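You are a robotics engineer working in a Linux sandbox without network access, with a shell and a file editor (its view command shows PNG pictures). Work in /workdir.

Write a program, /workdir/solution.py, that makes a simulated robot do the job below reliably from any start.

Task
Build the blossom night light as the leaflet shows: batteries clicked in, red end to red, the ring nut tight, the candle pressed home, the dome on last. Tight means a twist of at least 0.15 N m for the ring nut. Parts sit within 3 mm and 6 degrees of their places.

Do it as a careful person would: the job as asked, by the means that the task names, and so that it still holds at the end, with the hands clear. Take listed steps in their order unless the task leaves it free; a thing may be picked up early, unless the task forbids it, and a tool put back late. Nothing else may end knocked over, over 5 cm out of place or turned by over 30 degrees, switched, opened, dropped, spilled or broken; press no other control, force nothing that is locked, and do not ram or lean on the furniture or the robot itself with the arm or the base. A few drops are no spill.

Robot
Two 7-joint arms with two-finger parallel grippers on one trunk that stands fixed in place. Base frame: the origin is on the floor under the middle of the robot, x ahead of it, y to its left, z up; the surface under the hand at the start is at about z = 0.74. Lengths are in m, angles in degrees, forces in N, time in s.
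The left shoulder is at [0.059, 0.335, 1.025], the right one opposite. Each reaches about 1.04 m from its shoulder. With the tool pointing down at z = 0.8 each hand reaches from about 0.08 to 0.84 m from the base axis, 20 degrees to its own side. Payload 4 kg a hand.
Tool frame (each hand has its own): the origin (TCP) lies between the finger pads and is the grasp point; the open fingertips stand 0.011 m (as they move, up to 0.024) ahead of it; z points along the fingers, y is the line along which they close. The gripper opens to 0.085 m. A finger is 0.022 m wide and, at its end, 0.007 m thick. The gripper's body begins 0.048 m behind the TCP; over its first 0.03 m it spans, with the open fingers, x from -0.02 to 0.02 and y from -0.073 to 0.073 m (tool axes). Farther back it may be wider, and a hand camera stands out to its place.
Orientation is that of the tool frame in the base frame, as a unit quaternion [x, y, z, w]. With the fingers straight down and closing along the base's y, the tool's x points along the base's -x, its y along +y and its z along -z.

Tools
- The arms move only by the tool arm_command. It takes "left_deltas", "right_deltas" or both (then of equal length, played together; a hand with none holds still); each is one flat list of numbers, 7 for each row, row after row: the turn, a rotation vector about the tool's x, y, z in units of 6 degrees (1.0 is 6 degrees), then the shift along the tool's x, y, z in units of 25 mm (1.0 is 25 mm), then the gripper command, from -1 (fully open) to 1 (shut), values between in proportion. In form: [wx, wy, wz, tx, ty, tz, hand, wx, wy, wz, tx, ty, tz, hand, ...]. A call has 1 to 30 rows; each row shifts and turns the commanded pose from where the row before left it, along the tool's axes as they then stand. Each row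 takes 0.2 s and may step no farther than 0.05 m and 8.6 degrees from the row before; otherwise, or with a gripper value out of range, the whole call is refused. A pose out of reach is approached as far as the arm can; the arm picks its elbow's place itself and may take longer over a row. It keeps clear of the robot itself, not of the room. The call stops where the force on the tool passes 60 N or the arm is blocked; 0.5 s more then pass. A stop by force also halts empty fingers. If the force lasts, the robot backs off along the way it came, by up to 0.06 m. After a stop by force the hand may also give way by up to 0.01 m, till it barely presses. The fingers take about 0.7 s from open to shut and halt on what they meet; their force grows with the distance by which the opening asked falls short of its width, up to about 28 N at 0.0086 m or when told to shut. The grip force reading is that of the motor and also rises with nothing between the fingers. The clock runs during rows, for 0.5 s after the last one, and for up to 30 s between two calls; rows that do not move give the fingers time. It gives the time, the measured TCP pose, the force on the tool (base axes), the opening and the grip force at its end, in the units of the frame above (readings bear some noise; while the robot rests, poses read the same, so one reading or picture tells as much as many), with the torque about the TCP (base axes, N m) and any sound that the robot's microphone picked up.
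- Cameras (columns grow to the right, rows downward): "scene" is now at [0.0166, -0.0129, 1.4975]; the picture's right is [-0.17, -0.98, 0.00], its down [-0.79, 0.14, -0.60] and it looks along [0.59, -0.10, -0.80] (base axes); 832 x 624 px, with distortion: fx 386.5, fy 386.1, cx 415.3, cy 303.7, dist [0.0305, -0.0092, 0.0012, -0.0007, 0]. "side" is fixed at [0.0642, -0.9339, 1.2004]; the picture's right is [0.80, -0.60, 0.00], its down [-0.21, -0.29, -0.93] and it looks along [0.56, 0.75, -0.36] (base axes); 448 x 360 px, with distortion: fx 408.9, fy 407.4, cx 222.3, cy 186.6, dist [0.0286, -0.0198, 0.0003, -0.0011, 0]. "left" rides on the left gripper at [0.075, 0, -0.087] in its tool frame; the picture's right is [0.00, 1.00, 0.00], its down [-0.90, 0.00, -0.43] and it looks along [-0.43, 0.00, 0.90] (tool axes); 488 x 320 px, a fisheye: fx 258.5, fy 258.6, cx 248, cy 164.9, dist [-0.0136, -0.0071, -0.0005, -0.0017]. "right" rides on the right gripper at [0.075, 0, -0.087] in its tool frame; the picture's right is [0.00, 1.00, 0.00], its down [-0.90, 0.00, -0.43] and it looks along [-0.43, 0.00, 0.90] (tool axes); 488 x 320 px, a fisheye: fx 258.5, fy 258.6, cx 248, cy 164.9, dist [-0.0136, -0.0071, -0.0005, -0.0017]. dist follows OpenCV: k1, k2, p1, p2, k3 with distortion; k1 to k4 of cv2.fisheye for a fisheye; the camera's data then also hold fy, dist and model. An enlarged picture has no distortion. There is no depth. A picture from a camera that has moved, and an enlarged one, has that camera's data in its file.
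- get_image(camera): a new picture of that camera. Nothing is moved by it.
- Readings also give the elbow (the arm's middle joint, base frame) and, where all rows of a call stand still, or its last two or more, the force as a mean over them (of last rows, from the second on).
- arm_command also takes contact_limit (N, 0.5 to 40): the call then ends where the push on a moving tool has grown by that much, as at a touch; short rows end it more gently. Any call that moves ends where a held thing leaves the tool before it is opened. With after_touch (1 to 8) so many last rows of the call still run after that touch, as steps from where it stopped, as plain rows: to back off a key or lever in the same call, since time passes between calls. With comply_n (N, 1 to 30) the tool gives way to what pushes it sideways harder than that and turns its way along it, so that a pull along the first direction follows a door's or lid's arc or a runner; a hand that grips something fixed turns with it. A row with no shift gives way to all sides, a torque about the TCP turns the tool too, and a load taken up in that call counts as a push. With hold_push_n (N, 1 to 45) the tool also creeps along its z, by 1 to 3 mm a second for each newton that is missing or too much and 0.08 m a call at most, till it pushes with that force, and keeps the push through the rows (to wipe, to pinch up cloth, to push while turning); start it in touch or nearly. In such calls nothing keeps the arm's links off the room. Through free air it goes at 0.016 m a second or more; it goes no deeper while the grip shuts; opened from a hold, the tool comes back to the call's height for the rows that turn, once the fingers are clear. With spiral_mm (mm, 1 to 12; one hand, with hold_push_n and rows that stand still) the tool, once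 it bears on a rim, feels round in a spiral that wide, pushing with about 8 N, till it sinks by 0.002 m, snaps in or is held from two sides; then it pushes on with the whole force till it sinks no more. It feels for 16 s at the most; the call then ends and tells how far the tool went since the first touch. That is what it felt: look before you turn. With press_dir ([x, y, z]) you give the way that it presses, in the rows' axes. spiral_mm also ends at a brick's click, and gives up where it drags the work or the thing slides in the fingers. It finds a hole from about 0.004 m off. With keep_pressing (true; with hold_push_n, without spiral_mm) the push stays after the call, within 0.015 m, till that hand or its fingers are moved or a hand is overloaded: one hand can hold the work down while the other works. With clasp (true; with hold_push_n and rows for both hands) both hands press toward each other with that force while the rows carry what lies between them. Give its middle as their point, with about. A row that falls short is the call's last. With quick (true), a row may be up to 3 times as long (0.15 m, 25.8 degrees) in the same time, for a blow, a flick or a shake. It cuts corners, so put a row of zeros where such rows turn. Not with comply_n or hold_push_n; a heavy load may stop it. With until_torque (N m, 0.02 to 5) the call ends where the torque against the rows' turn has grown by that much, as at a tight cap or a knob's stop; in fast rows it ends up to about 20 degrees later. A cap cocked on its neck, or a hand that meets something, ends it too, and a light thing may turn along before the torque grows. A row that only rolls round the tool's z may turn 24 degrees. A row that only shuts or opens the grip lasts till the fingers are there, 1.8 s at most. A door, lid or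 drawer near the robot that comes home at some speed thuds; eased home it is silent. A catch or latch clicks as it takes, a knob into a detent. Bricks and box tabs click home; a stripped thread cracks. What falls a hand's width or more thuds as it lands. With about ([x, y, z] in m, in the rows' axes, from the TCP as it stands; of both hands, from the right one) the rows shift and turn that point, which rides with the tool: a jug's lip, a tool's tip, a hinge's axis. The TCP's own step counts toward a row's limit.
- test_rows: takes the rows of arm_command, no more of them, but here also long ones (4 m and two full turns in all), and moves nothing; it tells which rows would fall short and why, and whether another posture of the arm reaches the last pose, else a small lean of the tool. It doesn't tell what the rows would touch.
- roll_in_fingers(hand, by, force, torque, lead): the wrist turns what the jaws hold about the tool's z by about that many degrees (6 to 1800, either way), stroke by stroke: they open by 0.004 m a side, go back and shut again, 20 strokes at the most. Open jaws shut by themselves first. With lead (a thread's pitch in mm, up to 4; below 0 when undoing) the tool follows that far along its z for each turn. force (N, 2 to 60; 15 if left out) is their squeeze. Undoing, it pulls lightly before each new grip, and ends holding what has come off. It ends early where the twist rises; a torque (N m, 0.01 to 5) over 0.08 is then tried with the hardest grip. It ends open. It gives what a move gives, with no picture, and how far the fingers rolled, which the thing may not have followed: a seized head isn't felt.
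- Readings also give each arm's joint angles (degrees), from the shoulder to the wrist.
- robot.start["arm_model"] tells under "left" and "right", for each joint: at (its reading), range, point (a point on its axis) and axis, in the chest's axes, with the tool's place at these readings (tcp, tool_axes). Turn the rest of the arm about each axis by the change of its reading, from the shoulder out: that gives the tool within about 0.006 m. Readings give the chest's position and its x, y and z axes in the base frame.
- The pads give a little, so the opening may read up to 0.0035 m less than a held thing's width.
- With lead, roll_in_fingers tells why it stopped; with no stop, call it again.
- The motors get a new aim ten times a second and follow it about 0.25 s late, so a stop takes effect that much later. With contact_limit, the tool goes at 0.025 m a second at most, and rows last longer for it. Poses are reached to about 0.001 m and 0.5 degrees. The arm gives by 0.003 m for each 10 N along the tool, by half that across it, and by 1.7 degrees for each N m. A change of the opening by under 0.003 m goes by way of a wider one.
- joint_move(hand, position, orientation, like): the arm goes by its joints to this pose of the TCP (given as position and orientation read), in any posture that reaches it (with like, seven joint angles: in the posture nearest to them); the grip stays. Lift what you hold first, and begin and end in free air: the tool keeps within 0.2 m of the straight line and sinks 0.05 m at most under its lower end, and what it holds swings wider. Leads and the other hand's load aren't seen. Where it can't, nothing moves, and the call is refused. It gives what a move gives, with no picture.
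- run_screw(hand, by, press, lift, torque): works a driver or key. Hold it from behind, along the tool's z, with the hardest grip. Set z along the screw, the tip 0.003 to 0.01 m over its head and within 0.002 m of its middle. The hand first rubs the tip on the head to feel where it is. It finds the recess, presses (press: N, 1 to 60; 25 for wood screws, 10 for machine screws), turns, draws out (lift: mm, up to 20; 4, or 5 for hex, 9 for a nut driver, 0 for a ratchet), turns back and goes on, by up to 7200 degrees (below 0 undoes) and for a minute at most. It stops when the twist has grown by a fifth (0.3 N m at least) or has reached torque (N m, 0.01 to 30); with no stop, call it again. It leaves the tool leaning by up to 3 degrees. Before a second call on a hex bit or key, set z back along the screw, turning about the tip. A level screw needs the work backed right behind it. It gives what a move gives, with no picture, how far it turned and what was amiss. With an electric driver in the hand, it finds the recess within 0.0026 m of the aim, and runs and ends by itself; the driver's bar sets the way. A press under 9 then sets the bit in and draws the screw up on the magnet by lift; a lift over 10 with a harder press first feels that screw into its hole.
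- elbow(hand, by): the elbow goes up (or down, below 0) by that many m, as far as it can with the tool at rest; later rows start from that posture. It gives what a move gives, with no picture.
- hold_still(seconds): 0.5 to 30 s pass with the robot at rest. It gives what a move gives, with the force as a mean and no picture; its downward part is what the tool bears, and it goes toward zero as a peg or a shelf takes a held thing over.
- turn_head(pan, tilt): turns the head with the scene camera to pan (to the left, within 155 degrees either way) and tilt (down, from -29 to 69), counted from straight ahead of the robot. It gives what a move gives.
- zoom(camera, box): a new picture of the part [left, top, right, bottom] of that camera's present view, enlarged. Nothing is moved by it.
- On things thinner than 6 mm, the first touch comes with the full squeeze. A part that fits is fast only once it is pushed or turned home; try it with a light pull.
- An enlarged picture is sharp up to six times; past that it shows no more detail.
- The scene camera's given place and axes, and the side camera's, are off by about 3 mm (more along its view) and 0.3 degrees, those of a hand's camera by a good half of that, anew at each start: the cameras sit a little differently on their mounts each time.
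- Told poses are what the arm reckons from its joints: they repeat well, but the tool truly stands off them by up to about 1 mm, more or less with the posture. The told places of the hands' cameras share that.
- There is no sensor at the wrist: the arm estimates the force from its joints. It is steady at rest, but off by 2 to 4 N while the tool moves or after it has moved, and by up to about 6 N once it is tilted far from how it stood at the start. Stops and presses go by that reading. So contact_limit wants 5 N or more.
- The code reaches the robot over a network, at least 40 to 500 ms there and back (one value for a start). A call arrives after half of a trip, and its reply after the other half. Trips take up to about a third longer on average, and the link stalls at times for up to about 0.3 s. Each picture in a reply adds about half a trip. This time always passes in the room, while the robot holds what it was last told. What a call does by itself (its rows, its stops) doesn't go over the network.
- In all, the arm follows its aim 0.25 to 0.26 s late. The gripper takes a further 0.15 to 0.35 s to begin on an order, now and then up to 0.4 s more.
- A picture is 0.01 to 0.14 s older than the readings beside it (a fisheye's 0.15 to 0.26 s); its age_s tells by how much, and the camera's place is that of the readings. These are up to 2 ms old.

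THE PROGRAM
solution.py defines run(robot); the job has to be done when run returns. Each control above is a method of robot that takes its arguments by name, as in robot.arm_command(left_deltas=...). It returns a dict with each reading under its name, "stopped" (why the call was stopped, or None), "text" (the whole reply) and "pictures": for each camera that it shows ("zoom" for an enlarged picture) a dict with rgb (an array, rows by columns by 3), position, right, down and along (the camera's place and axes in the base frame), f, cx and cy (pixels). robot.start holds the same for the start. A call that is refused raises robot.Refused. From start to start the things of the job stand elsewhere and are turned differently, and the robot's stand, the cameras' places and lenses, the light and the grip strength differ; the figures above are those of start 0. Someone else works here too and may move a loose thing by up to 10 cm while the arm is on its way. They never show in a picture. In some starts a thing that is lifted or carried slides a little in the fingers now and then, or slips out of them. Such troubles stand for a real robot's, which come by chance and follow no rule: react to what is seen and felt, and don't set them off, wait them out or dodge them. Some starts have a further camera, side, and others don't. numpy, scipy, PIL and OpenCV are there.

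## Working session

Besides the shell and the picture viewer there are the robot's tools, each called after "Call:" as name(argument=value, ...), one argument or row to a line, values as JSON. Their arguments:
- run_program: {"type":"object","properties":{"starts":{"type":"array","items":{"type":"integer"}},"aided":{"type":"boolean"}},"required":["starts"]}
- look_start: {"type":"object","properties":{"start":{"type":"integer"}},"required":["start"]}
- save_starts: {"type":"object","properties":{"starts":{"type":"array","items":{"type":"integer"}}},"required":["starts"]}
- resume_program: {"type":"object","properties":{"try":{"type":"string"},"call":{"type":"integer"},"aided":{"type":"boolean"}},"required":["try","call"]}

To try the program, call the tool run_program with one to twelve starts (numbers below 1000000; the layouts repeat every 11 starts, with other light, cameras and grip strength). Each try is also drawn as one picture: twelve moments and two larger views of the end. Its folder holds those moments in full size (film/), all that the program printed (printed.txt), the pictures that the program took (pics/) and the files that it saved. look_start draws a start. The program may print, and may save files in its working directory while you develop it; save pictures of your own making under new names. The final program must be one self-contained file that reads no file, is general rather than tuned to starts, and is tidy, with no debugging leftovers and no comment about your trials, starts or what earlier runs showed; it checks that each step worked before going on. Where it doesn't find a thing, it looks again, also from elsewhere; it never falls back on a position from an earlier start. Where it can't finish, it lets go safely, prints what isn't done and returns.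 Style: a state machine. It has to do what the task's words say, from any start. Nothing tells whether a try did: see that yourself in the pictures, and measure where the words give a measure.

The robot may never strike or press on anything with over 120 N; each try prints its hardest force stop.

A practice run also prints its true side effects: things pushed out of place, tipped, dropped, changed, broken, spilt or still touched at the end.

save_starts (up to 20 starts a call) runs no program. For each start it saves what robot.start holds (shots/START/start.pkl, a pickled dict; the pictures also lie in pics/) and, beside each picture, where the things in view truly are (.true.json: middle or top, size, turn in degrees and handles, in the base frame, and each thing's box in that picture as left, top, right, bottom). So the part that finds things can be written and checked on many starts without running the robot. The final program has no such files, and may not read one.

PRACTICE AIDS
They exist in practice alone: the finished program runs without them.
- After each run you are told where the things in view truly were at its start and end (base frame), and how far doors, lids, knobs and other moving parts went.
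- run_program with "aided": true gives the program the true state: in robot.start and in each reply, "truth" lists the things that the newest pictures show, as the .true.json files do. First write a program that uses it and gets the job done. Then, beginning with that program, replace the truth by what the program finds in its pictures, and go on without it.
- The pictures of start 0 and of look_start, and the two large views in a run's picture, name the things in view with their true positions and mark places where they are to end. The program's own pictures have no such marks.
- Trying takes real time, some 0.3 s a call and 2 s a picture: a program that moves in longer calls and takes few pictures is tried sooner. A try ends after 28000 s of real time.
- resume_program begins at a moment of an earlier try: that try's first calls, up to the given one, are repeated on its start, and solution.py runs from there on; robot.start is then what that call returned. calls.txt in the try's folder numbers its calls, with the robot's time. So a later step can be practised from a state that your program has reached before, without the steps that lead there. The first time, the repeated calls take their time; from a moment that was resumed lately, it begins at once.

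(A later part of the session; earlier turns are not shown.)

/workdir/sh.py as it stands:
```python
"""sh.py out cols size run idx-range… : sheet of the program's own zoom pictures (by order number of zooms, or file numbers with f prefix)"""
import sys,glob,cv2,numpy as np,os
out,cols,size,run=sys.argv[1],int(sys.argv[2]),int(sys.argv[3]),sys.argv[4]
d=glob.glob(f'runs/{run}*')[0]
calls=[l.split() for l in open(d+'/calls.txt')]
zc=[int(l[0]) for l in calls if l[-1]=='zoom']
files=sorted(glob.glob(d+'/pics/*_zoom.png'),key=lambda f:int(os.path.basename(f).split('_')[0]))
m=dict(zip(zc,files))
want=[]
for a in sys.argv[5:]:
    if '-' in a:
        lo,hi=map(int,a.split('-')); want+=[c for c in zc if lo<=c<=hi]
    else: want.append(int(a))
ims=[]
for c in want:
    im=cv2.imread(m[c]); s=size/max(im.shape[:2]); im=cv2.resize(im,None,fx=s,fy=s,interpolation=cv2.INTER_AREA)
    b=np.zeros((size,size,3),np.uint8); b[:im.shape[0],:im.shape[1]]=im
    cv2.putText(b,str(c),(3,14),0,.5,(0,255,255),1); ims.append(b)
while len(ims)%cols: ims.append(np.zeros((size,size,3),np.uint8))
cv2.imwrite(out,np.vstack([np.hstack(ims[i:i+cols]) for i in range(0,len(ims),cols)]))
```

Call:
run_program(
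  starts=[124,125,126,127,128,129,130,131,132,133,134,135],
)

```text
start 124: the program ran to its end; ended at 678 s after 433 calls; force stops 0; side effects: none; picture: runs/036_start124/film.png
truly, at the start (base frame, m): lamp base middle [0.644, -0.201, 0.772], turned -86.0 degrees; deck middle [0.524, -0.431, 0.751], turned 63.0 degrees; leaf pick middle [0.748, 0.24, 0.762], turned 59.0 degrees; blossom pick middle [0.677, 0.215, 0.766], turned 166.0 degrees; leaf pick middle [0.83, 0.06, 0.762], turned -18.0 degrees; blossom pick middle [0.403, 0.129, 0.766], turned -173.0 degrees; leaf pick middle [0.496, -0.142, 0.762], turned -4.0 degrees; blossom pick middle [0.717, -0.344, 0.766], turned -33.0 degrees; leaf pick middle [0.424, -0.1, 0.762], turned 97.0 degrees; blossom pick middle [0.437, -0.215, 0.766], turned -79.0 degrees; dome middle [0.745, -0.475, 0.817], turned -90.0 degrees; battery middle [0.783, -0.005, 0.747], turned -163.0 degrees; battery middle [0.625, 0.243, 0.747], turned 3.0 degrees; ring nut middle [0.559, 0.207, 0.745], turned -130.0 degrees; electric candle middle [0.565, 0.135, 0.791], turned 90.0 degrees; cell rest middle [0.565, 0.045, 0.75], turned -90.0 degrees
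truly, at the end (base frame, m): lamp base middle [0.64, -0.203, 0.772], turned -101.0 degrees; deck middle [0.64, -0.203, 0.781], turned -100.0 degrees; leaf pick middle [0.631, -0.257, 0.792], turned 33.0 degrees; blossom pick middle [0.611, -0.162, 0.796], turned 60.0 degrees; leaf pick middle [0.65, -0.149, 0.792], turned -44.0 degrees; blossom pick middle [0.598, -0.232, 0.796], turned 73.0 degrees; leaf pick middle [0.586, -0.194, 0.792], turned -32.0 degrees; blossom pick middle [0.668, -0.245, 0.796], turned 18.0 degrees; leaf pick middle [0.693, -0.212, 0.792], turned 55.0 degrees; blossom pick middle [0.681, -0.174, 0.796], turned -171.0 degrees; dome middle [0.64, -0.203, 0.847], turned -60.0 degrees; battery middle [0.646, -0.168, 0.762], turned -101.0 degrees; battery middle [0.633, -0.238, 0.761], turned -100.0 degrees; ring nut middle [0.64, -0.203, 0.797], turned 161.0 degrees; electric candle middle [0.64, -0.202, 0.835], turned 60.0 degrees; teal t-shirt middle [0.743, -0.72, 0.772], its own corners (two of the hem, then the upper outer ends) [[0.664, -0.725, 0.741], [0.736, -0.716, 0.741], [0.793, -0.819, 0.741], [0.689, -0.644, 0.741]], the middle of its top edge [0.827, -0.743, 0.745], 20% lying open
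The night light is built.

start 125: the program ran to its end; ended at 659 s after 423 calls; force stops 0; side effects: none; picture: runs/036_start125/film.png
truly, at the start (base frame, m): lamp base middle [0.575, -0.2, 0.772], turned -90.0 degrees; deck middle [0.449, -0.403, 0.751], turned -171.0 degrees; leaf pick middle [0.779, 0.202, 0.762], turned 18.0 degrees; blossom pick middle [0.755, 0.121, 0.766], turned 43.0 degrees; leaf pick middle [0.616, 0.013, 0.77], turned -90.0 degrees; blossom pick middle [0.595, 0.229, 0.766], turned -61.0 degrees; leaf pick middle [0.437, -0.126, 0.762], turned 162.0 degrees; blossom pick middle [0.719, -0.157, 0.766], turned -148.0 degrees; leaf pick middle [0.702, -0.259, 0.762], turned 81.0 degrees; blossom pick middle [0.416, 0.169, 0.766], turned 49.0 degrees; dome middle [0.682, -0.454, 0.817], turned -98.0 degrees; battery middle [0.409, 0.026, 0.747], turned 14.0 degrees; battery middle [0.847, 0.042, 0.747], turned 108.0 degrees; ring nut middle [0.375, -0.184, 0.745], turned 156.0 degrees; electric candle middle [0.536, 0.14, 0.791], turned 88.0 degrees; cell rest middle [0.533, 0.05, 0.75], turned -92.0 degrees
truly, at the end (base frame, m): lamp base middle [0.579, -0.203, 0.772], turned -105.0 degrees; deck middle [0.579, -0.203, 0.781], turned -104.0 degrees; leaf pick middle [0.527, -0.19, 0.792], turned -21.0 degrees; blossom pick middle [0.554, -0.16, 0.796], turned 6.0 degrees; leaf pick middle [0.593, -0.15, 0.792], turned -100.0 degrees; blossom pick middle [0.536, -0.228, 0.796], turned -111.0 degrees; leaf pick middle [0.566, -0.255, 0.792], turned -5.0 degrees; blossom pick middle [0.605, -0.246, 0.796], turned -82.0 degrees; leaf pick middle [0.632, -0.216, 0.792], turned 72.0 degrees; blossom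 pick middle [0.623, -0.177, 0.796], turned -11.0 degrees; dome middle [0.58, -0.203, 0.847], turned -67.0 degrees; battery middle [0.57, -0.238, 0.761], turned -104.0 degrees; battery middle [0.588, -0.169, 0.761], turned -105.0 degrees; ring nut middle [0.579, -0.203, 0.797], turned 92.0 degrees; electric candle middle [0.578, -0.203, 0.836], turned 72.0 degrees; teal t-shirt middle [0.693, -0.721, 0.772], its own corners (two of the hem, then the upper outer ends) [[0.614, -0.725, 0.741], [0.686, -0.717, 0.741], [0.742, -0.819, 0.741], [0.638, -0.644, 0.741]], the middle of its top edge [0.777, -0.743, 0.745], 20% lying open
The night light is built.

start 126: the program ran to its end; ended at 692 s after 427 calls; force stops 0; side effects: none; picture: runs/036_start126/film.png
truly, at the start (base frame, m): lamp base middle [0.581, -0.102, 0.772], turned -90.0 degrees; deck middle [0.472, -0.342, 0.751], turned 54.0 degrees; leaf pick middle [0.734, 0.158, 0.762], turned 48.0 degrees; blossom pick middle [0.554, 0.334, 0.766], turned 5.0 degrees; leaf pick middle [0.416, 0.073, 0.762], turned 28.0 degrees; blossom pick middle [0.783, 0.219, 0.766], turned 90.0 degrees; leaf pick middle [0.737, 0.008, 0.762], turned 94.0 degrees; blossom pick middle [0.727, -0.119, 0.766], turned -126.0 degrees; leaf pick middle [0.366, 0.337, 0.762], turned -16.0 degrees; blossom pick middle [0.639, 0.268, 0.751], turned 79.0 degrees; dome middle [0.692, -0.41, 0.817], turned -97.0 degrees; battery middle [0.842, 0.296, 0.747], turned -56.0 degrees; battery middle [0.414, 0.262, 0.747], turned -40.0 degrees; ring nut middle [0.423, 0.185, 0.745], turned -161.0 degrees; electric candle middle [0.515, 0.235, 0.791], turned 90.0 degrees; cell rest middle [0.515, 0.145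, 0.75], turned -90.0 degrees
truly, at the end (base frame, m): lamp base middle [0.583, -0.101, 0.772], turned -104.0 degrees; deck middle [0.584, -0.1, 0.781], turned -104.0 degrees; leaf pick middle [0.572, -0.153, 0.792], turned 39.0 degrees; blossom pick middle [0.61, -0.144, 0.796], turned 160.0 degrees; leaf pick middle [0.597, -0.048, 0.792], turned -12.0 degrees; blossom pick middle [0.627, -0.075, 0.796], turned -38.0 degrees; leaf pick middle [0.637, -0.114, 0.792], turned 90.0 degrees; blossom pick middle [0.558, -0.057, 0.796], turned 160.0 degrees; leaf pick middle [0.531, -0.088, 0.792], turned 32.0 degrees; blossom pick middle [0.541, -0.127, 0.796], turned 21.0 degrees; dome middle [0.584, -0.102, 0.847], turned -68.0 degrees; battery middle [0.575, -0.136, 0.762], turned -103.0 degrees; battery middle [0.592, -0.066, 0.761], turned -104.0 degrees; ring nut middle [0.583, -0.101, 0.797], turned 139.0 degrees; electric candle middle [0.583, -0.099, 0.836], turned 75.0 degrees; teal t-shirt middle [0.693, -0.621, 0.772], its own corners (two of the hem, then the upper outer ends) [[0.614, -0.625, 0.741], [0.686, -0.617, 0.741], [0.742, -0.719, 0.741], [0.638, -0.544, 0.741]], the middle of its top edge [0.777, -0.643, 0.745], 20% lying open
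The night light is built.

start 127: the program ran to its end; ended at 680 s after 449 calls; force stops 0; side effects: none; picture: runs/036_start127/film.png
truly, at the start (base frame, m): lamp base middle [0.617, -0.096, 0.772], turned -91.0 degrees; deck middle [0.537, -0.389, 0.751], turned -72.0 degrees; leaf pick middle [0.638, 0.211, 0.762], turned -135.0 degrees; blossom pick middle [0.767, 0.294, 0.766], turned 146.0 degrees; leaf pick middle [0.481, -0.057, 0.762], turned 13.0 degrees; blossom pick middle [0.751, -0.018, 0.766], turned -31.0 degrees; leaf pick middle [0.777, 0.163, 0.762], turned -85.0 degrees; blossom pick middle [0.843, 0.17, 0.766], turned 39.0 degrees; leaf pick middle [0.695, -0.231, 0.762], turned -49.0 degrees; blossom pick middle [0.423, 0.117, 0.766], turned 147.0 degrees; dome middle [0.737, -0.364, 0.817], turned -87.0 degrees; battery middle [0.54, 0.037, 0.753], turned 64.0 degrees; battery middle [0.584, 0.327, 0.747], turned 105.0 degrees; ring nut middle [0.475, 0.297, 0.745], turned 153.0 degrees; electric candle middle [0.559, 0.226, 0.791], turned 90.0 degrees; cell rest middle [0.559, 0.136, 0.75], turned -90.0 degrees
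truly, at the end (base frame, m): lamp base middle [0.618, -0.094, 0.772], turned -108.0 degrees; deck middle [0.618, -0.093, 0.781], turned -108.0 degrees; leaf pick middle [0.602, -0.145, 0.792], turned 102.0 degrees; blossom pick middle [0.641, -0.138, 0.796], turned -31.0 degrees; leaf pick middle [0.566, -0.077, 0.792], turned 25.0 degrees; blossom pick middle [0.574, -0.117, 0.796], turned -52.0 degrees; leaf pick middle [0.669, -0.11, 0.792], turned -115.0 degrees; blossom pick middle [0.595, -0.049, 0.796], turned 55.0 degrees; leaf pick middle [0.635, -0.042, 0.792], turned -35.0 degrees; blossom pick middle [0.664, -0.071, 0.796], turned 162.0 degrees; dome middle [0.618, -0.093, 0.847], turned -57.0 degrees; battery middle [0.607, -0.128, 0.761], turned -108.0 degrees; battery middle [0.629, -0.06, 0.761], turned -108.0 degrees; ring nut middle [0.618, -0.094, 0.797], turned 122.0 degrees; electric candle middle [0.617, -0.095, 0.836], turned 65.0 degrees; teal t-shirt middle [0.743, -0.62, 0.772], its own corners (two of the hem, then the upper outer ends) [[0.664, -0.625, 0.741], [0.736, -0.616, 0.741], [0.793, -0.719, 0.741], [0.688, -0.544, 0.741]], the middle of its top edge [0.827, -0.643, 0.745], 20% lying open
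The night light is built.

start 128: the program ran to its end; ended at 656 s after 438 calls; force stops 0; side effects: none; picture: runs/036_start128/film.png
truly, at the start (base frame, m): lamp base middle [0.576, -0.187, 0.772], turned -93.0 degrees; deck middle [0.487, -0.429, 0.751], turned 4.0 degrees; leaf pick middle [0.502, 0.204, 0.762], turned 139.0 degrees; blossom pick middle [0.716, -0.055, 0.766], turned -57.0 degrees; leaf pick middle [0.596, 0.261, 0.762], turned 29.0 degrees; blossom pick middle [0.727, -0.212, 0.766], turned -127.0 degrees; leaf pick middle [0.732, -0.346, 0.762], turned 82.0 degrees; blossom pick middle [0.421, 0.017, 0.766], turned -142.0 degrees; leaf pick middle [0.337, 0.148, 0.762], turned -162.0 degrees; blossom pick middle [0.678, 0.194, 0.766], turned 118.0 degrees; dome middle [0.693, -0.513, 0.817], turned -89.0 degrees; battery middle [0.852, 0.066, 0.747], turned -22.0 degrees; battery middle [0.794, 0.085, 0.747], turned -153.0 degrees; ring nut middle [0.403, -0.293, 0.745], turned -176.0 degrees; electric candle middle [0.515, 0.135, 0.791], turned 90.0 degrees; cell rest middle [0.515, 0.045, 0.75], turned -90.0 degrees
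truly, at the end (base frame, m): lamp base middle [0.575, -0.19, 0.772], turned -113.0 degrees; deck middle [0.575, -0.19, 0.781], turned -115.0 degrees; leaf pick middle [0.526, -0.168, 0.792], turned 130.0 degrees; blossom pick middle [0.592, -0.238, 0.796], turned 162.0 degrees; leaf pick middle [0.624, -0.213, 0.792], turned -12.0 degrees; blossom pick middle [0.527, -0.207, 0.796], turned -64.0 degrees; leaf pick middle [0.553, -0.24, 0.792], turned 109.0 degrees; blossom pick middle [0.557, -0.144, 0.796], turned 176.0 degrees; leaf pick middle [0.597, -0.142, 0.792], turned 156.0 degrees; blossom pick middle [0.622, -0.173, 0.796], turned -66.0 degrees; dome middle [0.575, -0.19, 0.847], turned -44.0 degrees; battery middle [0.56, -0.223, 0.761], turned -114.0 degrees; battery middle [0.589, -0.157, 0.761], turned -112.0 degrees; ring nut middle [0.575, -0.19, 0.797], turned 154.0 degrees; electric candle middle [0.575, -0.191, 0.836], turned 60.0 degrees; teal t-shirt middle [0.693, -0.72, 0.772], its own corners (two of the hem, then the upper outer ends) [[0.614, -0.725, 0.741], [0.686, -0.716, 0.741], [0.743, -0.819, 0.741], [0.639, -0.644, 0.741]], the middle of its top edge [0.777, -0.743, 0.745], 20% lying open
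The night light is built.

start 129: the program ran to its end; ended at 1051 s after 559 calls; force stops 0; side effects: none; picture: runs/036_start129/film.png
truly, at the start (base frame, m): lamp base middle [0.625, -0.1, 0.772], turned -90.0 degrees; deck middle [0.507, -0.336, 0.751], turned -159.0 degrees; leaf pick middle [0.664, 0.359, 0.762], turned 38.0 degrees; blossom pick middle [0.753, 0.244, 0.766], turned -20.0 degrees; leaf pick middle [0.451, -0.093, 0.762], turned 19.0 degrees; blossom pick middle [0.761, -0.037, 0.766], turned 28.0 degrees; leaf pick middle [0.716, -0.23, 0.762], turned -89.0 degrees; blossom pick middle [0.665, 0.051, 0.774], turned -87.0 degrees; leaf pick middle [0.559, 0.322, 0.762], turned -58.0 degrees; blossom pick middle [0.424, 0.191, 0.766], turned -105.0 degrees; dome middle [0.736, -0.376, 0.817], turned -90.0 degrees; battery middle [0.476, 0.299, 0.747], turned 130.0 degrees; battery middle [0.489, 0.086, 0.747], turned -50.0 degrees; ring nut middle [0.816, 0.171, 0.745], turned 171.0 degrees; electric candle middle [0.567, 0.221, 0.791], turned 89.0 degrees; cell rest middle [0.566, 0.131, 0.75], turned -91.0 degrees
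truly, at the end (base frame, m): lamp base middle [0.627, -0.103, 0.772], turned -104.0 degrees; deck middle [0.627, -0.102, 0.781], turned -104.0 degrees; leaf pick middle [0.679, -0.115, 0.792], turned 82.0 degrees; blossom pick middle [0.653, -0.146, 0.796], turned 166.0 degrees; leaf pick middle [0.64, -0.05, 0.792], turned -6.0 degrees; blossom pick middle [0.583, -0.129, 0.796], turned 6.0 degrees; leaf pick middle [0.613, -0.154, 0.792], turned -77.0 degrees; blossom pick middle [0.601, -0.058, 0.796], turned -157.0 degrees; leaf pick middle [0.575, -0.089, 0.792], turned -85.0 degrees; blossom pick middle [0.671, -0.077, 0.796], turned -98.0 degrees; dome middle [0.627, -0.103, 0.847], turned -76.0 degrees; battery middle [0.636, -0.068, 0.761], turned -105.0 degrees; battery middle [0.618, -0.138, 0.761], turned -104.0 degrees; ring nut middle [0.627, -0.103, 0.797], turned 32.0 degrees; electric candle middle [0.626, -0.102, 0.835], turned 74.0 degrees; teal t-shirt middle [0.743, -0.62, 0.772], its own corners (two of the hem, then the upper outer ends) [[0.664, -0.625, 0.741], [0.736, -0.616, 0.741], [0.793, -0.719, 0.741], [0.688, -0.544, 0.741]], the middle of its top edge [0.827, -0.643, 0.745], 20% lying open
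While planting the leaves: the leaf pick does not find its hole
While setting the dome on: the fingers did not close on the dome
The night light is built.

start 130: the program ran to its end; ended at 713 s after 434 calls; force stops 0; side effects: none; picture: runs/036_start130/film.png
truly, at the start (base frame, m): lamp base middle [0.695, -0.136, 0.772], turned -3.0 degrees; deck middle [0.451, -0.207, 0.751], turned 81.0 degrees; leaf pick middle [0.828, 0.128, 0.762], turned -76.0 degrees; blossom pick middle [0.923, 0.204, 0.766], turned 140.0 degrees; leaf pick middle [0.693, 0.29, 0.762], turned -115.0 degrees; blossom pick middle [0.594, 0.331, 0.766], turned 103.0 degrees; leaf pick middle [0.433, 0.192, 0.762], turned 150.0 degrees; blossom pick middle [0.44, 0.087, 0.766], turned 96.0 degrees; leaf pick middle [0.785, 0.193, 0.762], turned 116.0 degrees; blossom pick middle [0.461, -0.061, 0.766], turned -83.0 degrees; dome middle [0.65, -0.461, 0.817], turned 0.0 degrees; battery middle [0.578, 0.09, 0.753], turned -163.0 degrees; battery middle [0.607, 0.252, 0.747], turned -116.0 degrees; ring nut middle [0.556, -0.078, 0.745], turned -162.0 degrees; electric candle middle [0.584, 0.184, 0.791], turned 84.0 degrees; cell rest middle [0.575, 0.095, 0.75], turned -96.0 degrees
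truly, at the end (base frame, m): lamp base middle [0.697, -0.134, 0.772], turned -15.0 degrees; deck middle [0.698, -0.134, 0.781], turned -13.0 degrees; leaf pick middle [0.711, -0.081, 0.792], turned -104.0 degrees; blossom pick middle [0.741, -0.107, 0.796], turned 81.0 degrees; leaf pick middle [0.646, -0.121, 0.792], turned 101.0 degrees; blossom pick middle [0.724, -0.176, 0.796], turned 113.0 degrees; leaf pick middle [0.686, -0.186, 0.792], turned 123.0 degrees; blossom pick middle [0.655, -0.16, 0.796], turned 171.0 degrees; leaf pick middle [0.75, -0.147, 0.792], turned 116.0 degrees; blossom pick middle [0.672, -0.091, 0.796], turned -83.0 degrees; dome middle [0.699, -0.134, 0.847], turned 30.0 degrees; battery middle [0.663, -0.125, 0.761], turned -15.0 degrees; battery middle [0.732, -0.143, 0.761], turned -15.0 degrees; ring nut middle [0.697, -0.134, 0.797], turned 154.0 degrees; electric candle middle [0.697, -0.134, 0.835], turned 53.0 degrees; teal t-shirt middle [0.743, -0.67, 0.772], its own corners (two of the hem, then the upper outer ends) [[0.664, -0.675, 0.741], [0.736, -0.666, 0.741], [0.793, -0.769, 0.741], [0.689, -0.594, 0.741]], the middle of its top edge [0.827, -0.693, 0.745], 20% lying open
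The night light is built.

start 131: the program ran to its end; ended at 1084 s after 550 calls; force stops 0; side effects: none; picture: runs/036_start131/film.png
truly, at the start (base frame, m): lamp base middle [0.593, -0.131, 0.772], turned -88.0 degrees; deck middle [0.451, -0.379, 0.751], turned 154.0 degrees; leaf pick middle [0.668, 0.331, 0.762], turned -4.0 degrees; blossom pick middle [0.522, 0.298, 0.766], turned 83.0 degrees; leaf pick middle [0.713, 0.261, 0.749], turned 118.0 degrees; blossom pick middle [0.731, -0.07, 0.766], turned 11.0 degrees; leaf pick middle [0.668, -0.289, 0.762], turned 67.0 degrees; blossom pick middle [0.603, -0.266, 0.766], turned 86.0 degrees; leaf pick middle [0.426, 0.225, 0.762], turned -155.0 degrees; blossom pick middle [0.607, 0.154, 0.774], turned -91.0 degrees; dome middle [0.766, -0.413, 0.817], turned -93.0 degrees; battery middle [0.764, 0.331, 0.747], turned 136.0 degrees; battery middle [0.883, 0.236, 0.747], turned 35.0 degrees; ring nut middle [0.395, 0.087, 0.745], turned -66.0 degrees; electric candle middle [0.515, 0.235, 0.791], turned 90.0 degrees; cell rest middle [0.515, 0.145, 0.75], turned -90.0 degrees
truly, at the end (base frame, m): lamp base middle [0.597, -0.132, 0.772], turned -106.0 degrees; deck middle [0.597, -0.133, 0.781], turned -108.0 degrees; leaf pick middle [0.546, -0.117, 0.792], turned -12.0 degrees; blossom pick middle [0.575, -0.088, 0.796], turned -178.0 degrees; leaf pick middle [0.649, -0.149, 0.792], turned -36.0 degrees; blossom pick middle [0.553, -0.156, 0.796], turned 3.0 degrees; leaf pick middle [0.581, -0.184, 0.792], turned 66.0 degrees; blossom pick middle [0.621, -0.178, 0.796], turned 110.0 degrees; leaf pick middle [0.614, -0.082, 0.792], turned 174.0 degrees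; blossom pick middle [0.643, -0.109, 0.796], turned -160.0 degrees; dome middle [0.597, -0.134, 0.847], turned -66.0 degrees; battery middle [0.607, -0.098, 0.761], turned -107.0 degrees; battery middle [0.587, -0.167, 0.761], turned -107.0 degrees; ring nut middle [0.597, -0.132, 0.797], turned -128.0 degrees; electric candle middle [0.598, -0.132, 0.835], turned 90.0 degrees; teal t-shirt middle [0.693, -0.621, 0.772], its own corners (two of the hem, then the upper outer ends) [[0.614, -0.625, 0.741], [0.686, -0.617, 0.741], [0.742, -0.719, 0.741], [0.638, -0.544, 0.741]], the middle of its top edge [0.777, -0.643, 0.745], 20% lying open
While clicking in the batteries: the battery left the fingers
While planting the leaves: the fingers did not close on the leaf
While planting the leaves: the leaf left the fingers
The night light is built.

start 132: the program ran to its end; ended at 776 s after 447 calls; force stops 0; side effects: none; picture: runs/036_start132/film.png
truly, at the start (base frame, m): lamp base middle [0.643, -0.197, 0.772], turned -91.0 degrees; deck middle [0.467, -0.4, 0.751], turned 83.0 degrees; leaf pick middle [0.363, 0.161, 0.762], turned -103.0 degrees; blossom pick middle [0.628, 0.257, 0.766], turned 108.0 degrees; leaf pick middle [0.776, 0.053, 0.762], turned -121.0 degrees; blossom pick middle [0.717, 0.017, 0.751], turned -122.0 degrees; leaf pick middle [0.466, -0.228, 0.762], turned 78.0 degrees; blossom pick middle [0.476, -0.149, 0.766], turned -148.0 degrees; leaf pick middle [0.664, 0.086, 0.77], turned -91.0 degrees; blossom pick middle [0.48, 0.257, 0.766], turned 114.0 degrees; dome middle [0.655, -0.491, 0.817], turned -95.0 degrees; battery middle [0.45, -0.065, 0.747], turned -19.0 degrees; battery middle [0.388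, 0.077, 0.747], turned -126.0 degrees; ring nut middle [0.729, 0.112, 0.745], turned 120.0 degrees; electric candle middle [0.517, 0.121, 0.791], turned 89.0 degrees; cell rest middle [0.516, 0.031, 0.75], turned -91.0 degrees
truly, at the end (base frame, m): lamp base middle [0.645, -0.192, 0.772], turned -105.0 degrees; deck middle [0.645, -0.191, 0.781], turned -105.0 degrees; leaf pick middle [0.631, -0.243, 0.792], turned -151.0 degrees; blossom pick middle [0.62, -0.148, 0.796], turned 10.0 degrees; leaf pick middle [0.698, -0.205, 0.792], turned -7.0 degrees; blossom pick middle [0.689, -0.166, 0.796], turned 90.0 degrees; leaf pick middle [0.658, -0.14, 0.792], turned 67.0 degrees; blossom pick middle [0.67, -0.235, 0.796], turned -157.0 degrees; leaf pick middle [0.592, -0.177, 0.792], turned -92.0 degrees; blossom pick middle [0.602, -0.218, 0.796], turned 91.0 degrees; dome middle [0.646, -0.191, 0.847], turned -79.0 degrees; battery middle [0.654, -0.157, 0.761], turned 75.0 degrees; battery middle [0.635, -0.227, 0.761], turned -105.0 degrees; ring nut middle [0.645, -0.192, 0.797], turned 3.0 degrees; electric candle middle [0.645, -0.192, 0.835], turned 60.0 degrees; teal t-shirt middle [0.693, -0.72, 0.772], its own corners (two of the hem, then the upper outer ends) [[0.614, -0.725, 0.741], [0.686, -0.716, 0.741], [0.743, -0.819, 0.741], [0.639, -0.644, 0.741]], the middle of its top edge [0.777, -0.743, 0.745], 20% lying open
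While setting the dome on: the fingers did not close on the dome
The night light is built.

start 133: the program ran to its end; ended at 653 s after 418 calls; force stops 0; side effects: none; picture: runs/036_start133/film.png
truly, at the start (base frame, m): lamp base middle [0.582, -0.044, 0.772], turned -88.0 degrees; deck middle [0.47, -0.293, 0.751], turned 163.0 degrees; leaf pick middle [0.773, 0.285, 0.762], turned 170.0 degrees; blossom pick middle [0.616, 0.1, 0.774], turned 43.0 degrees; leaf pick middle [0.719, 0.045, 0.762], turned -7.0 degrees; blossom pick middle [0.438, 0.367, 0.766], turned 118.0 degrees; leaf pick middle [0.723, -0.134, 0.762], turned 28.0 degrees; blossom pick middle [0.827, 0.226, 0.766], turned 166.0 degrees; leaf pick middle [0.684, 0.227, 0.77], turned -90.0 degrees; blossom pick middle [0.627, 0.4, 0.766], turned 102.0 degrees; dome middle [0.694, -0.363, 0.817], turned -84.0 degrees; battery middle [0.406, 0.07, 0.747], turned -144.0 degrees; battery middle [0.379, 0.283, 0.747], turned -5.0 degrees; ring nut middle [0.515, 0.173, 0.751], turned -29.0 degrees; electric candle middle [0.515, 0.285, 0.791], turned 90.0 degrees; cell rest middle [0.515, 0.195, 0.75], turned -90.0 degrees
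truly, at the end (base frame, m): lamp base middle [0.584, -0.044, 0.772], turned -106.0 degrees; deck middle [0.584, -0.044, 0.781], turned -105.0 degrees; leaf pick middle [0.636, -0.058, 0.792], turned 137.0 degrees; blossom pick middle [0.56, 0.0, 0.796], turned 112.0 degrees; leaf pick middle [0.57, -0.097, 0.792], turned -31.0 degrees; blossom pick middle [0.54, -0.069, 0.796], turned 49.0 degrees; leaf pick middle [0.598, 0.008, 0.792], turned 52.0 degrees; blossom pick middle [0.61, -0.087, 0.796], turned -94.0 degrees; leaf pick middle [0.533, -0.03, 0.792], turned -124.0 degrees; blossom pick middle [0.628, -0.018, 0.796], turned -106.0 degrees; dome middle [0.583, -0.045, 0.847], turned -54.0 degrees; battery middle [0.593, -0.009, 0.761], turned -105.0 degrees; battery middle [0.574, -0.079, 0.761], turned 74.0 degrees; ring nut middle [0.584, -0.044, 0.797], turned -57.0 degrees; electric candle middle [0.584, -0.045, 0.835], turned 76.0 degrees; teal t-shirt middle [0.693, -0.571, 0.772], its own corners (two of the hem, then the upper outer ends) [[0.614, -0.575, 0.741], [0.686, -0.567, 0.741], [0.742, -0.669, 0.741], [0.638, -0.494, 0.741]], the middle of its top edge [0.777, -0.593, 0.745], 20% lying open
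While clicking in the batteries: the fingers did not close on the battery
The night light is built.

start 134: the program ran to its end; ended at 745 s after 486 calls; force stops 0; side effects: none; picture: runs/036_start134/film.png
truly, at the start (base frame, m): lamp base middle [0.575, -0.2, 0.772], turned -90.0 degrees; deck middle [0.54, -0.413, 0.751], turned -85.0 degrees; leaf pick middle [0.814, 0.156, 0.762], turned 165.0 degrees; blossom pick middle [0.597, 0.237, 0.766], turned -19.0 degrees; leaf pick middle [0.718, -0.047, 0.762], turned -176.0 degrees; blossom pick middle [0.473, 0.249, 0.766], turned -137.0 degrees; leaf pick middle [0.421, -0.1, 0.762], turned 155.0 degrees; blossom pick middle [0.326, -0.117, 0.766], turned 74.0 degrees; leaf pick middle [0.736, 0.241, 0.762], turned -8.0 degrees; blossom pick middle [0.564, 0.039, 0.753], turned -167.0 degrees; dome middle [0.72, -0.508, 0.817], turned -80.0 degrees; battery middle [0.42, 0.111, 0.747], turned -24.0 degrees; battery middle [0.425, -0.213, 0.747], turned 38.0 degrees; ring nut middle [0.406, 0.065, 0.745], turned -174.0 degrees; electric candle middle [0.515, 0.135, 0.791], turned 90.0 degrees; cell rest middle [0.515, 0.045, 0.75], turned -90.0 degrees
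truly, at the end (base frame, m): lamp base middle [0.572, -0.209, 0.772], turned -101.0 degrees; deck middle [0.572, -0.209, 0.781], turned -101.0 degrees; leaf pick middle [0.563, -0.261, 0.792], turned 96.0 degrees; blossom pick middle [0.544, -0.167, 0.796], turned -148.0 degrees; leaf pick middle [0.519, -0.198, 0.792], turned -157.0 degrees; blossom pick middle [0.615, -0.18, 0.796], turned 49.0 degrees; leaf pick middle [0.583, -0.155, 0.792], turned 141.0 degrees; blossom pick middle [0.601, -0.25, 0.796], turned -56.0 degrees; leaf pick middle [0.626, -0.219, 0.792], turned -8.0 degrees; blossom pick middle [0.531, -0.237, 0.796], turned 138.0 degrees; dome middle [0.573, -0.208, 0.847], turned -37.0 degrees; battery middle [0.579, -0.173, 0.761], turned 78.0 degrees; battery middle [0.565, -0.244, 0.761], turned -101.0 degrees; ring nut middle [0.572, -0.209, 0.797], turned 124.0 degrees; electric candle middle [0.572, -0.208, 0.835], turned 61.0 degrees; teal t-shirt middle [0.693, -0.72, 0.772], its own corners (two of the hem, then the upper outer ends) [[0.614, -0.725, 0.741], [0.686, -0.716, 0.741], [0.743, -0.819, 0.741], [0.639, -0.644, 0.741]], the middle of its top edge [0.777, -0.743, 0.745], 20% lying open
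While setting the deck on the base: the fingers did not close on the deck
While planting the blossoms: the fingers did not close on the yellow
While setting the dome on: the dome does not go down
The night light is built.

start 135: the program ran to its end; ended at 1009 s after 681 calls; force stops 0; side effects: none; picture: runs/036_start135/film.png
truly, at the start (base frame, m): lamp base middle [0.644, -0.201, 0.772], turned -86.0 degrees; deck middle [0.524, -0.431, 0.751], turned 63.0 degrees; leaf pick middle [0.748, 0.24, 0.762], turned 59.0 degrees; blossom pick middle [0.677, 0.215, 0.766], turned 166.0 degrees; leaf pick middle [0.83, 0.06, 0.762], turned -18.0 degrees; blossom pick middle [0.403, 0.129, 0.766], turned -173.0 degrees; leaf pick middle [0.496, -0.142, 0.762], turned -4.0 degrees; blossom pick middle [0.717, -0.344, 0.766], turned -33.0 degrees; leaf pick middle [0.424, -0.1, 0.762], turned 97.0 degrees; blossom pick middle [0.437, -0.215, 0.766], turned -79.0 degrees; dome middle [0.745, -0.475, 0.817], turned -90.0 degrees; battery middle [0.783, -0.005, 0.747], turned -163.0 degrees; battery middle [0.625, 0.243, 0.747], turned 3.0 degrees; ring nut middle [0.559, 0.207, 0.745], turned -130.0 degrees; electric candle middle [0.565, 0.135, 0.791], turned 90.0 degrees; cell rest middle [0.565, 0.045, 0.75], turned -90.0 degrees
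truly, at the end (base frame, m): lamp base middle [0.643, -0.196, 0.772], turned -105.0 degrees; deck middle [0.644, -0.195, 0.781], turned -105.0 degrees; leaf pick middle [0.696, -0.209, 0.792], turned 23.0 degrees; blossom pick middle [0.67, -0.239, 0.796], turned 162.0 degrees; leaf pick middle [0.592, -0.182, 0.792], turned -47.0 degrees; blossom pick middle [0.601, -0.221, 0.796], turned 73.0 degrees; leaf pick middle [0.658, -0.143, 0.792], turned -21.0 degrees; blossom pick middle [0.619, -0.151, 0.796], turned -55.0 degrees; leaf pick middle [0.631, -0.247, 0.792], turned 88.0 degrees; blossom pick middle [0.687, -0.169, 0.796], turned 141.0 degrees; dome middle [0.644, -0.195, 0.847], turned -60.0 degrees; battery middle [0.652, -0.161, 0.762], turned -106.0 degrees; battery middle [0.634, -0.23, 0.761], turned -105.0 degrees; ring nut middle [0.643, -0.196, 0.797], turned 135.0 degrees; electric candle middle [0.643, -0.196, 0.835], turned 58.0 degrees; teal t-shirt middle [0.743, -0.72, 0.772], its own corners (two of the hem, then the upper outer ends) [[0.664, -0.725, 0.741], [0.736, -0.716, 0.741], [0.793, -0.819, 0.741], [0.689, -0.644, 0.741]], the middle of its top edge [0.827, -0.743, 0.745], 20% lying open
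While planting the leaves: the fingers did not close on the leaf
While planting the leaves: the leaf pick does not find its hole
While planting the leaves: the leaf pick does not find its hole
The night light is built.
```

```bash
cd /workdir && ls -la solution.py && python3 -c "import ast;ast.parse(open('solution.py').read());print('ok')" && wc -l solution.py && grep -n "open(\|truth\|pickle\|imwrite\|\.save(" solution.py | head; ls runs | tail -14; python3 sh.py v/a.png 4 380 036_start132 40-72
```

```text
-rw-r--r-- 1 agent agent 122515 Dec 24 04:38 solution.py
ok
2482 solution.py
035_start29
035_start31
036_start124
036_start125
036_start126
036_start127
036_start128
036_start129
036_start130
036_start131
036_start132
036_start133
036_start134
036_start135
```

View /workdir/runs/036_start134/film.png

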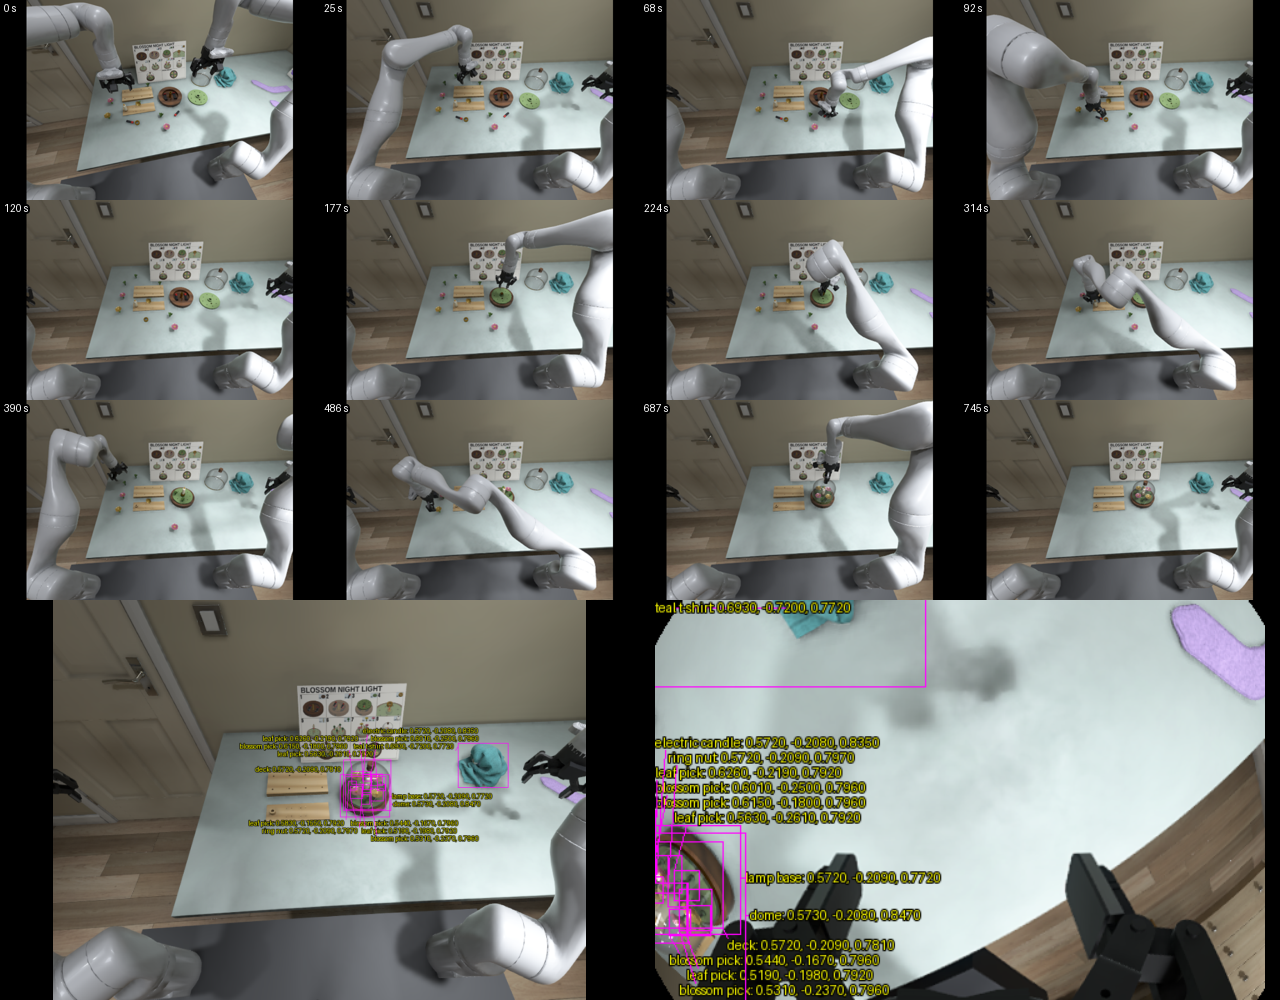

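```bash
cd /workdir && cat sh.py; for s in 132 133 134; do echo == $s; ls runs/036_start$s; grep -n -i "batter\|cell\|deck" runs/036_start$s/printed.txt | head -20; ls runs/036_start$s/pics | grep png | tr '\n' ' ' | cut -c1-900; echo; done
```

```text
"""sh.py out cols size run idx-range… : sheet of the program's own zoom pictures (by order number of zooms, or file numbers with f prefix)"""
import sys,glob,cv2,numpy as np,os
out,cols,size,run=sys.argv[1],int(sys.argv[2]),int(sys.argv[3]),sys.argv[4]
d=glob.glob(f'runs/{run}*')[0]
calls=[l.split() for l in open(d+'/calls.txt')]
zc=[int(l[0]) for l in calls if l[-1]=='zoom']
files=sorted(glob.glob(d+'/pics/*_zoom.png'),key=lambda f:int(os.path.basename(f).split('_')[0]))
m=dict(zip(zc,files))
want=[]
for a in sys.argv[5:]:
    if '-' in a:
        lo,hi=map(int,a.split('-')); want+=[c for c in zc if lo<=c<=hi]
    else: want.append(int(a))
ims=[]
for c in want:
    im=cv2.imread(m[c]); s=size/max(im.shape[:2]); im=cv2.resize(im,None,fx=s,fy=s,interpolation=cv2.INTER_AREA)
    b=np.zeros((size,size,3),np.uint8); b[:im.shape[0],:im.shape[1]]=im
    cv2.putText(b,str(c),(3,14),0,.5,(0,255,255),1); ims.append(b)
while len(ims)%cols: ims.append(np.zeros((size,size,3),np.uint8))
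cv2.imwrite(out,np.vstack([np.hstack(ims[i:i+cols]) for i in range(0,len(ims),cols)]))
== 132
calls.txt
film
film.png
pics
printed.txt
solution.py
000_left.png 000_right.png 000_scene.png 000_side.png 002_scene.png 007_zoom.png 008_zoom.png 009_zoom.png 010_zoom.png 011_zoom.png 012_zoom.png 015_zoom.png 017_zoom.png 020_zoom.png 026_zoom.png 028_zoom.png 031_zoom.png 035_zoom.png 036_zoom.png 037_zoom.png 038_zoom.png 039_zoom.png 040_zoom.png 044_zoom.png 046_zoom.png 051_zoom.png 055_zoom.png 056_zoom.png 063_zoom.png 069_zoom.png 071_zoom.png 076_zoom.png 080_zoom.png 081_zoom.png 087_zoom.png 089_zoom.png 092_zoom.png 097_zoom.png 099_zoom.png 102_zoom.png 103_zoom.png 109_zoom.png 113_zoom.png 115_zoom.png 119_zoom.png 123_zoom.png 132_zoom.png 134_zoom.png 138_zoom.png 142_zoom.png 143_zoom.png 149_zoom.png 159_zoom.png 174_zoom.png 183_zoom.png 185_zoom.png 187_zoom.png 189_zoom.png 191_zoom.png 193_zoom.png 195_zoom.png 198_zoom.png 200_zoom.png 202_zoom.png 204_zoom.png 206_zoom.png 208_zoom.png 217_zoom.png 219_zoom.png 

== 133
calls.txt
film
film.png
pics
printed.txt
solution.py
1:While clicking in the batteries: the fingers did not close on the battery
000_left.png 000_right.png 000_scene.png 000_side.png 002_scene.png 007_zoom.png 008_zoom.png 009_zoom.png 010_zoom.png 011_zoom.png 012_zoom.png 015_zoom.png 017_zoom.png 020_zoom.png 024_zoom.png 026_zoom.png 029_zoom.png 031_zoom.png 033_zoom.png 034_zoom.png 035_zoom.png 036_zoom.png 037_zoom.png 041_zoom.png 043_zoom.png 048_zoom.png 052_zoom.png 053_zoom.png 060_zoom.png 065_zoom.png 067_zoom.png 077_zoom.png 078_zoom.png 079_zoom.png 080_zoom.png 081_zoom.png 082_zoom.png 085_zoom.png 087_zoom.png 092_zoom.png 096_zoom.png 097_zoom.png 103_zoom.png 108_zoom.png 110_zoom.png 115_zoom.png 117_zoom.png 120_zoom.png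 121_zoom.png 129_zoom.png 133_zoom.png 135_zoom.png 139_zoom.png 143_zoom.png 144_zoom.png 152_zoom.png 162_zoom.png 176_zoom.png 185_zoom.png 187_zoom.png 189_zoom.png 191_zoom.png 193_zoom.png 195_zoom.png 197_zoom.png 199_zoom.png 201_zoom.png 204_zoom.png 206_zoom.png 

== 134
calls.txt
film
film.png
pics
printed.txt
solution.py
1:While setting the deck on the base: the fingers did not close on the deck
000_left.png 000_right.png 000_scene.png 000_side.png 002_scene.png 007_zoom.png 008_zoom.png 009_zoom.png 010_zoom.png 011_zoom.png 012_zoom.png 015_zoom.png 017_zoom.png 020_zoom.png 024_zoom.png 027_zoom.png 029_zoom.png 032_zoom.png 033_zoom.png 034_zoom.png 035_zoom.png 036_zoom.png 037_zoom.png 040_zoom.png 042_zoom.png 047_zoom.png 051_zoom.png 052_zoom.png 058_zoom.png 062_zoom.png 065_zoom.png 070_zoom.png 075_zoom.png 076_zoom.png 082_zoom.png 086_zoom.png 088_zoom.png 097_zoom.png 098_zoom.png 099_zoom.png 100_zoom.png 101_zoom.png 102_zoom.png 105_zoom.png 107_zoom.png 112_zoom.png 114_zoom.png 116_zoom.png 117_zoom.png 126_zoom.png 128_zoom.png 130_zoom.png 135_zoom.png 138_zoom.png 139_zoom.png 148_zoom.png 158_zoom.png 172_zoom.png 181_zoom.png 183_zoom.png 185_zoom.png 187_zoom.png 189_zoom.png 191_zoom.png 193_zoom.png 195_zoom.png 197_zoom.png 200_zoom.png 202_zoom.png 
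```

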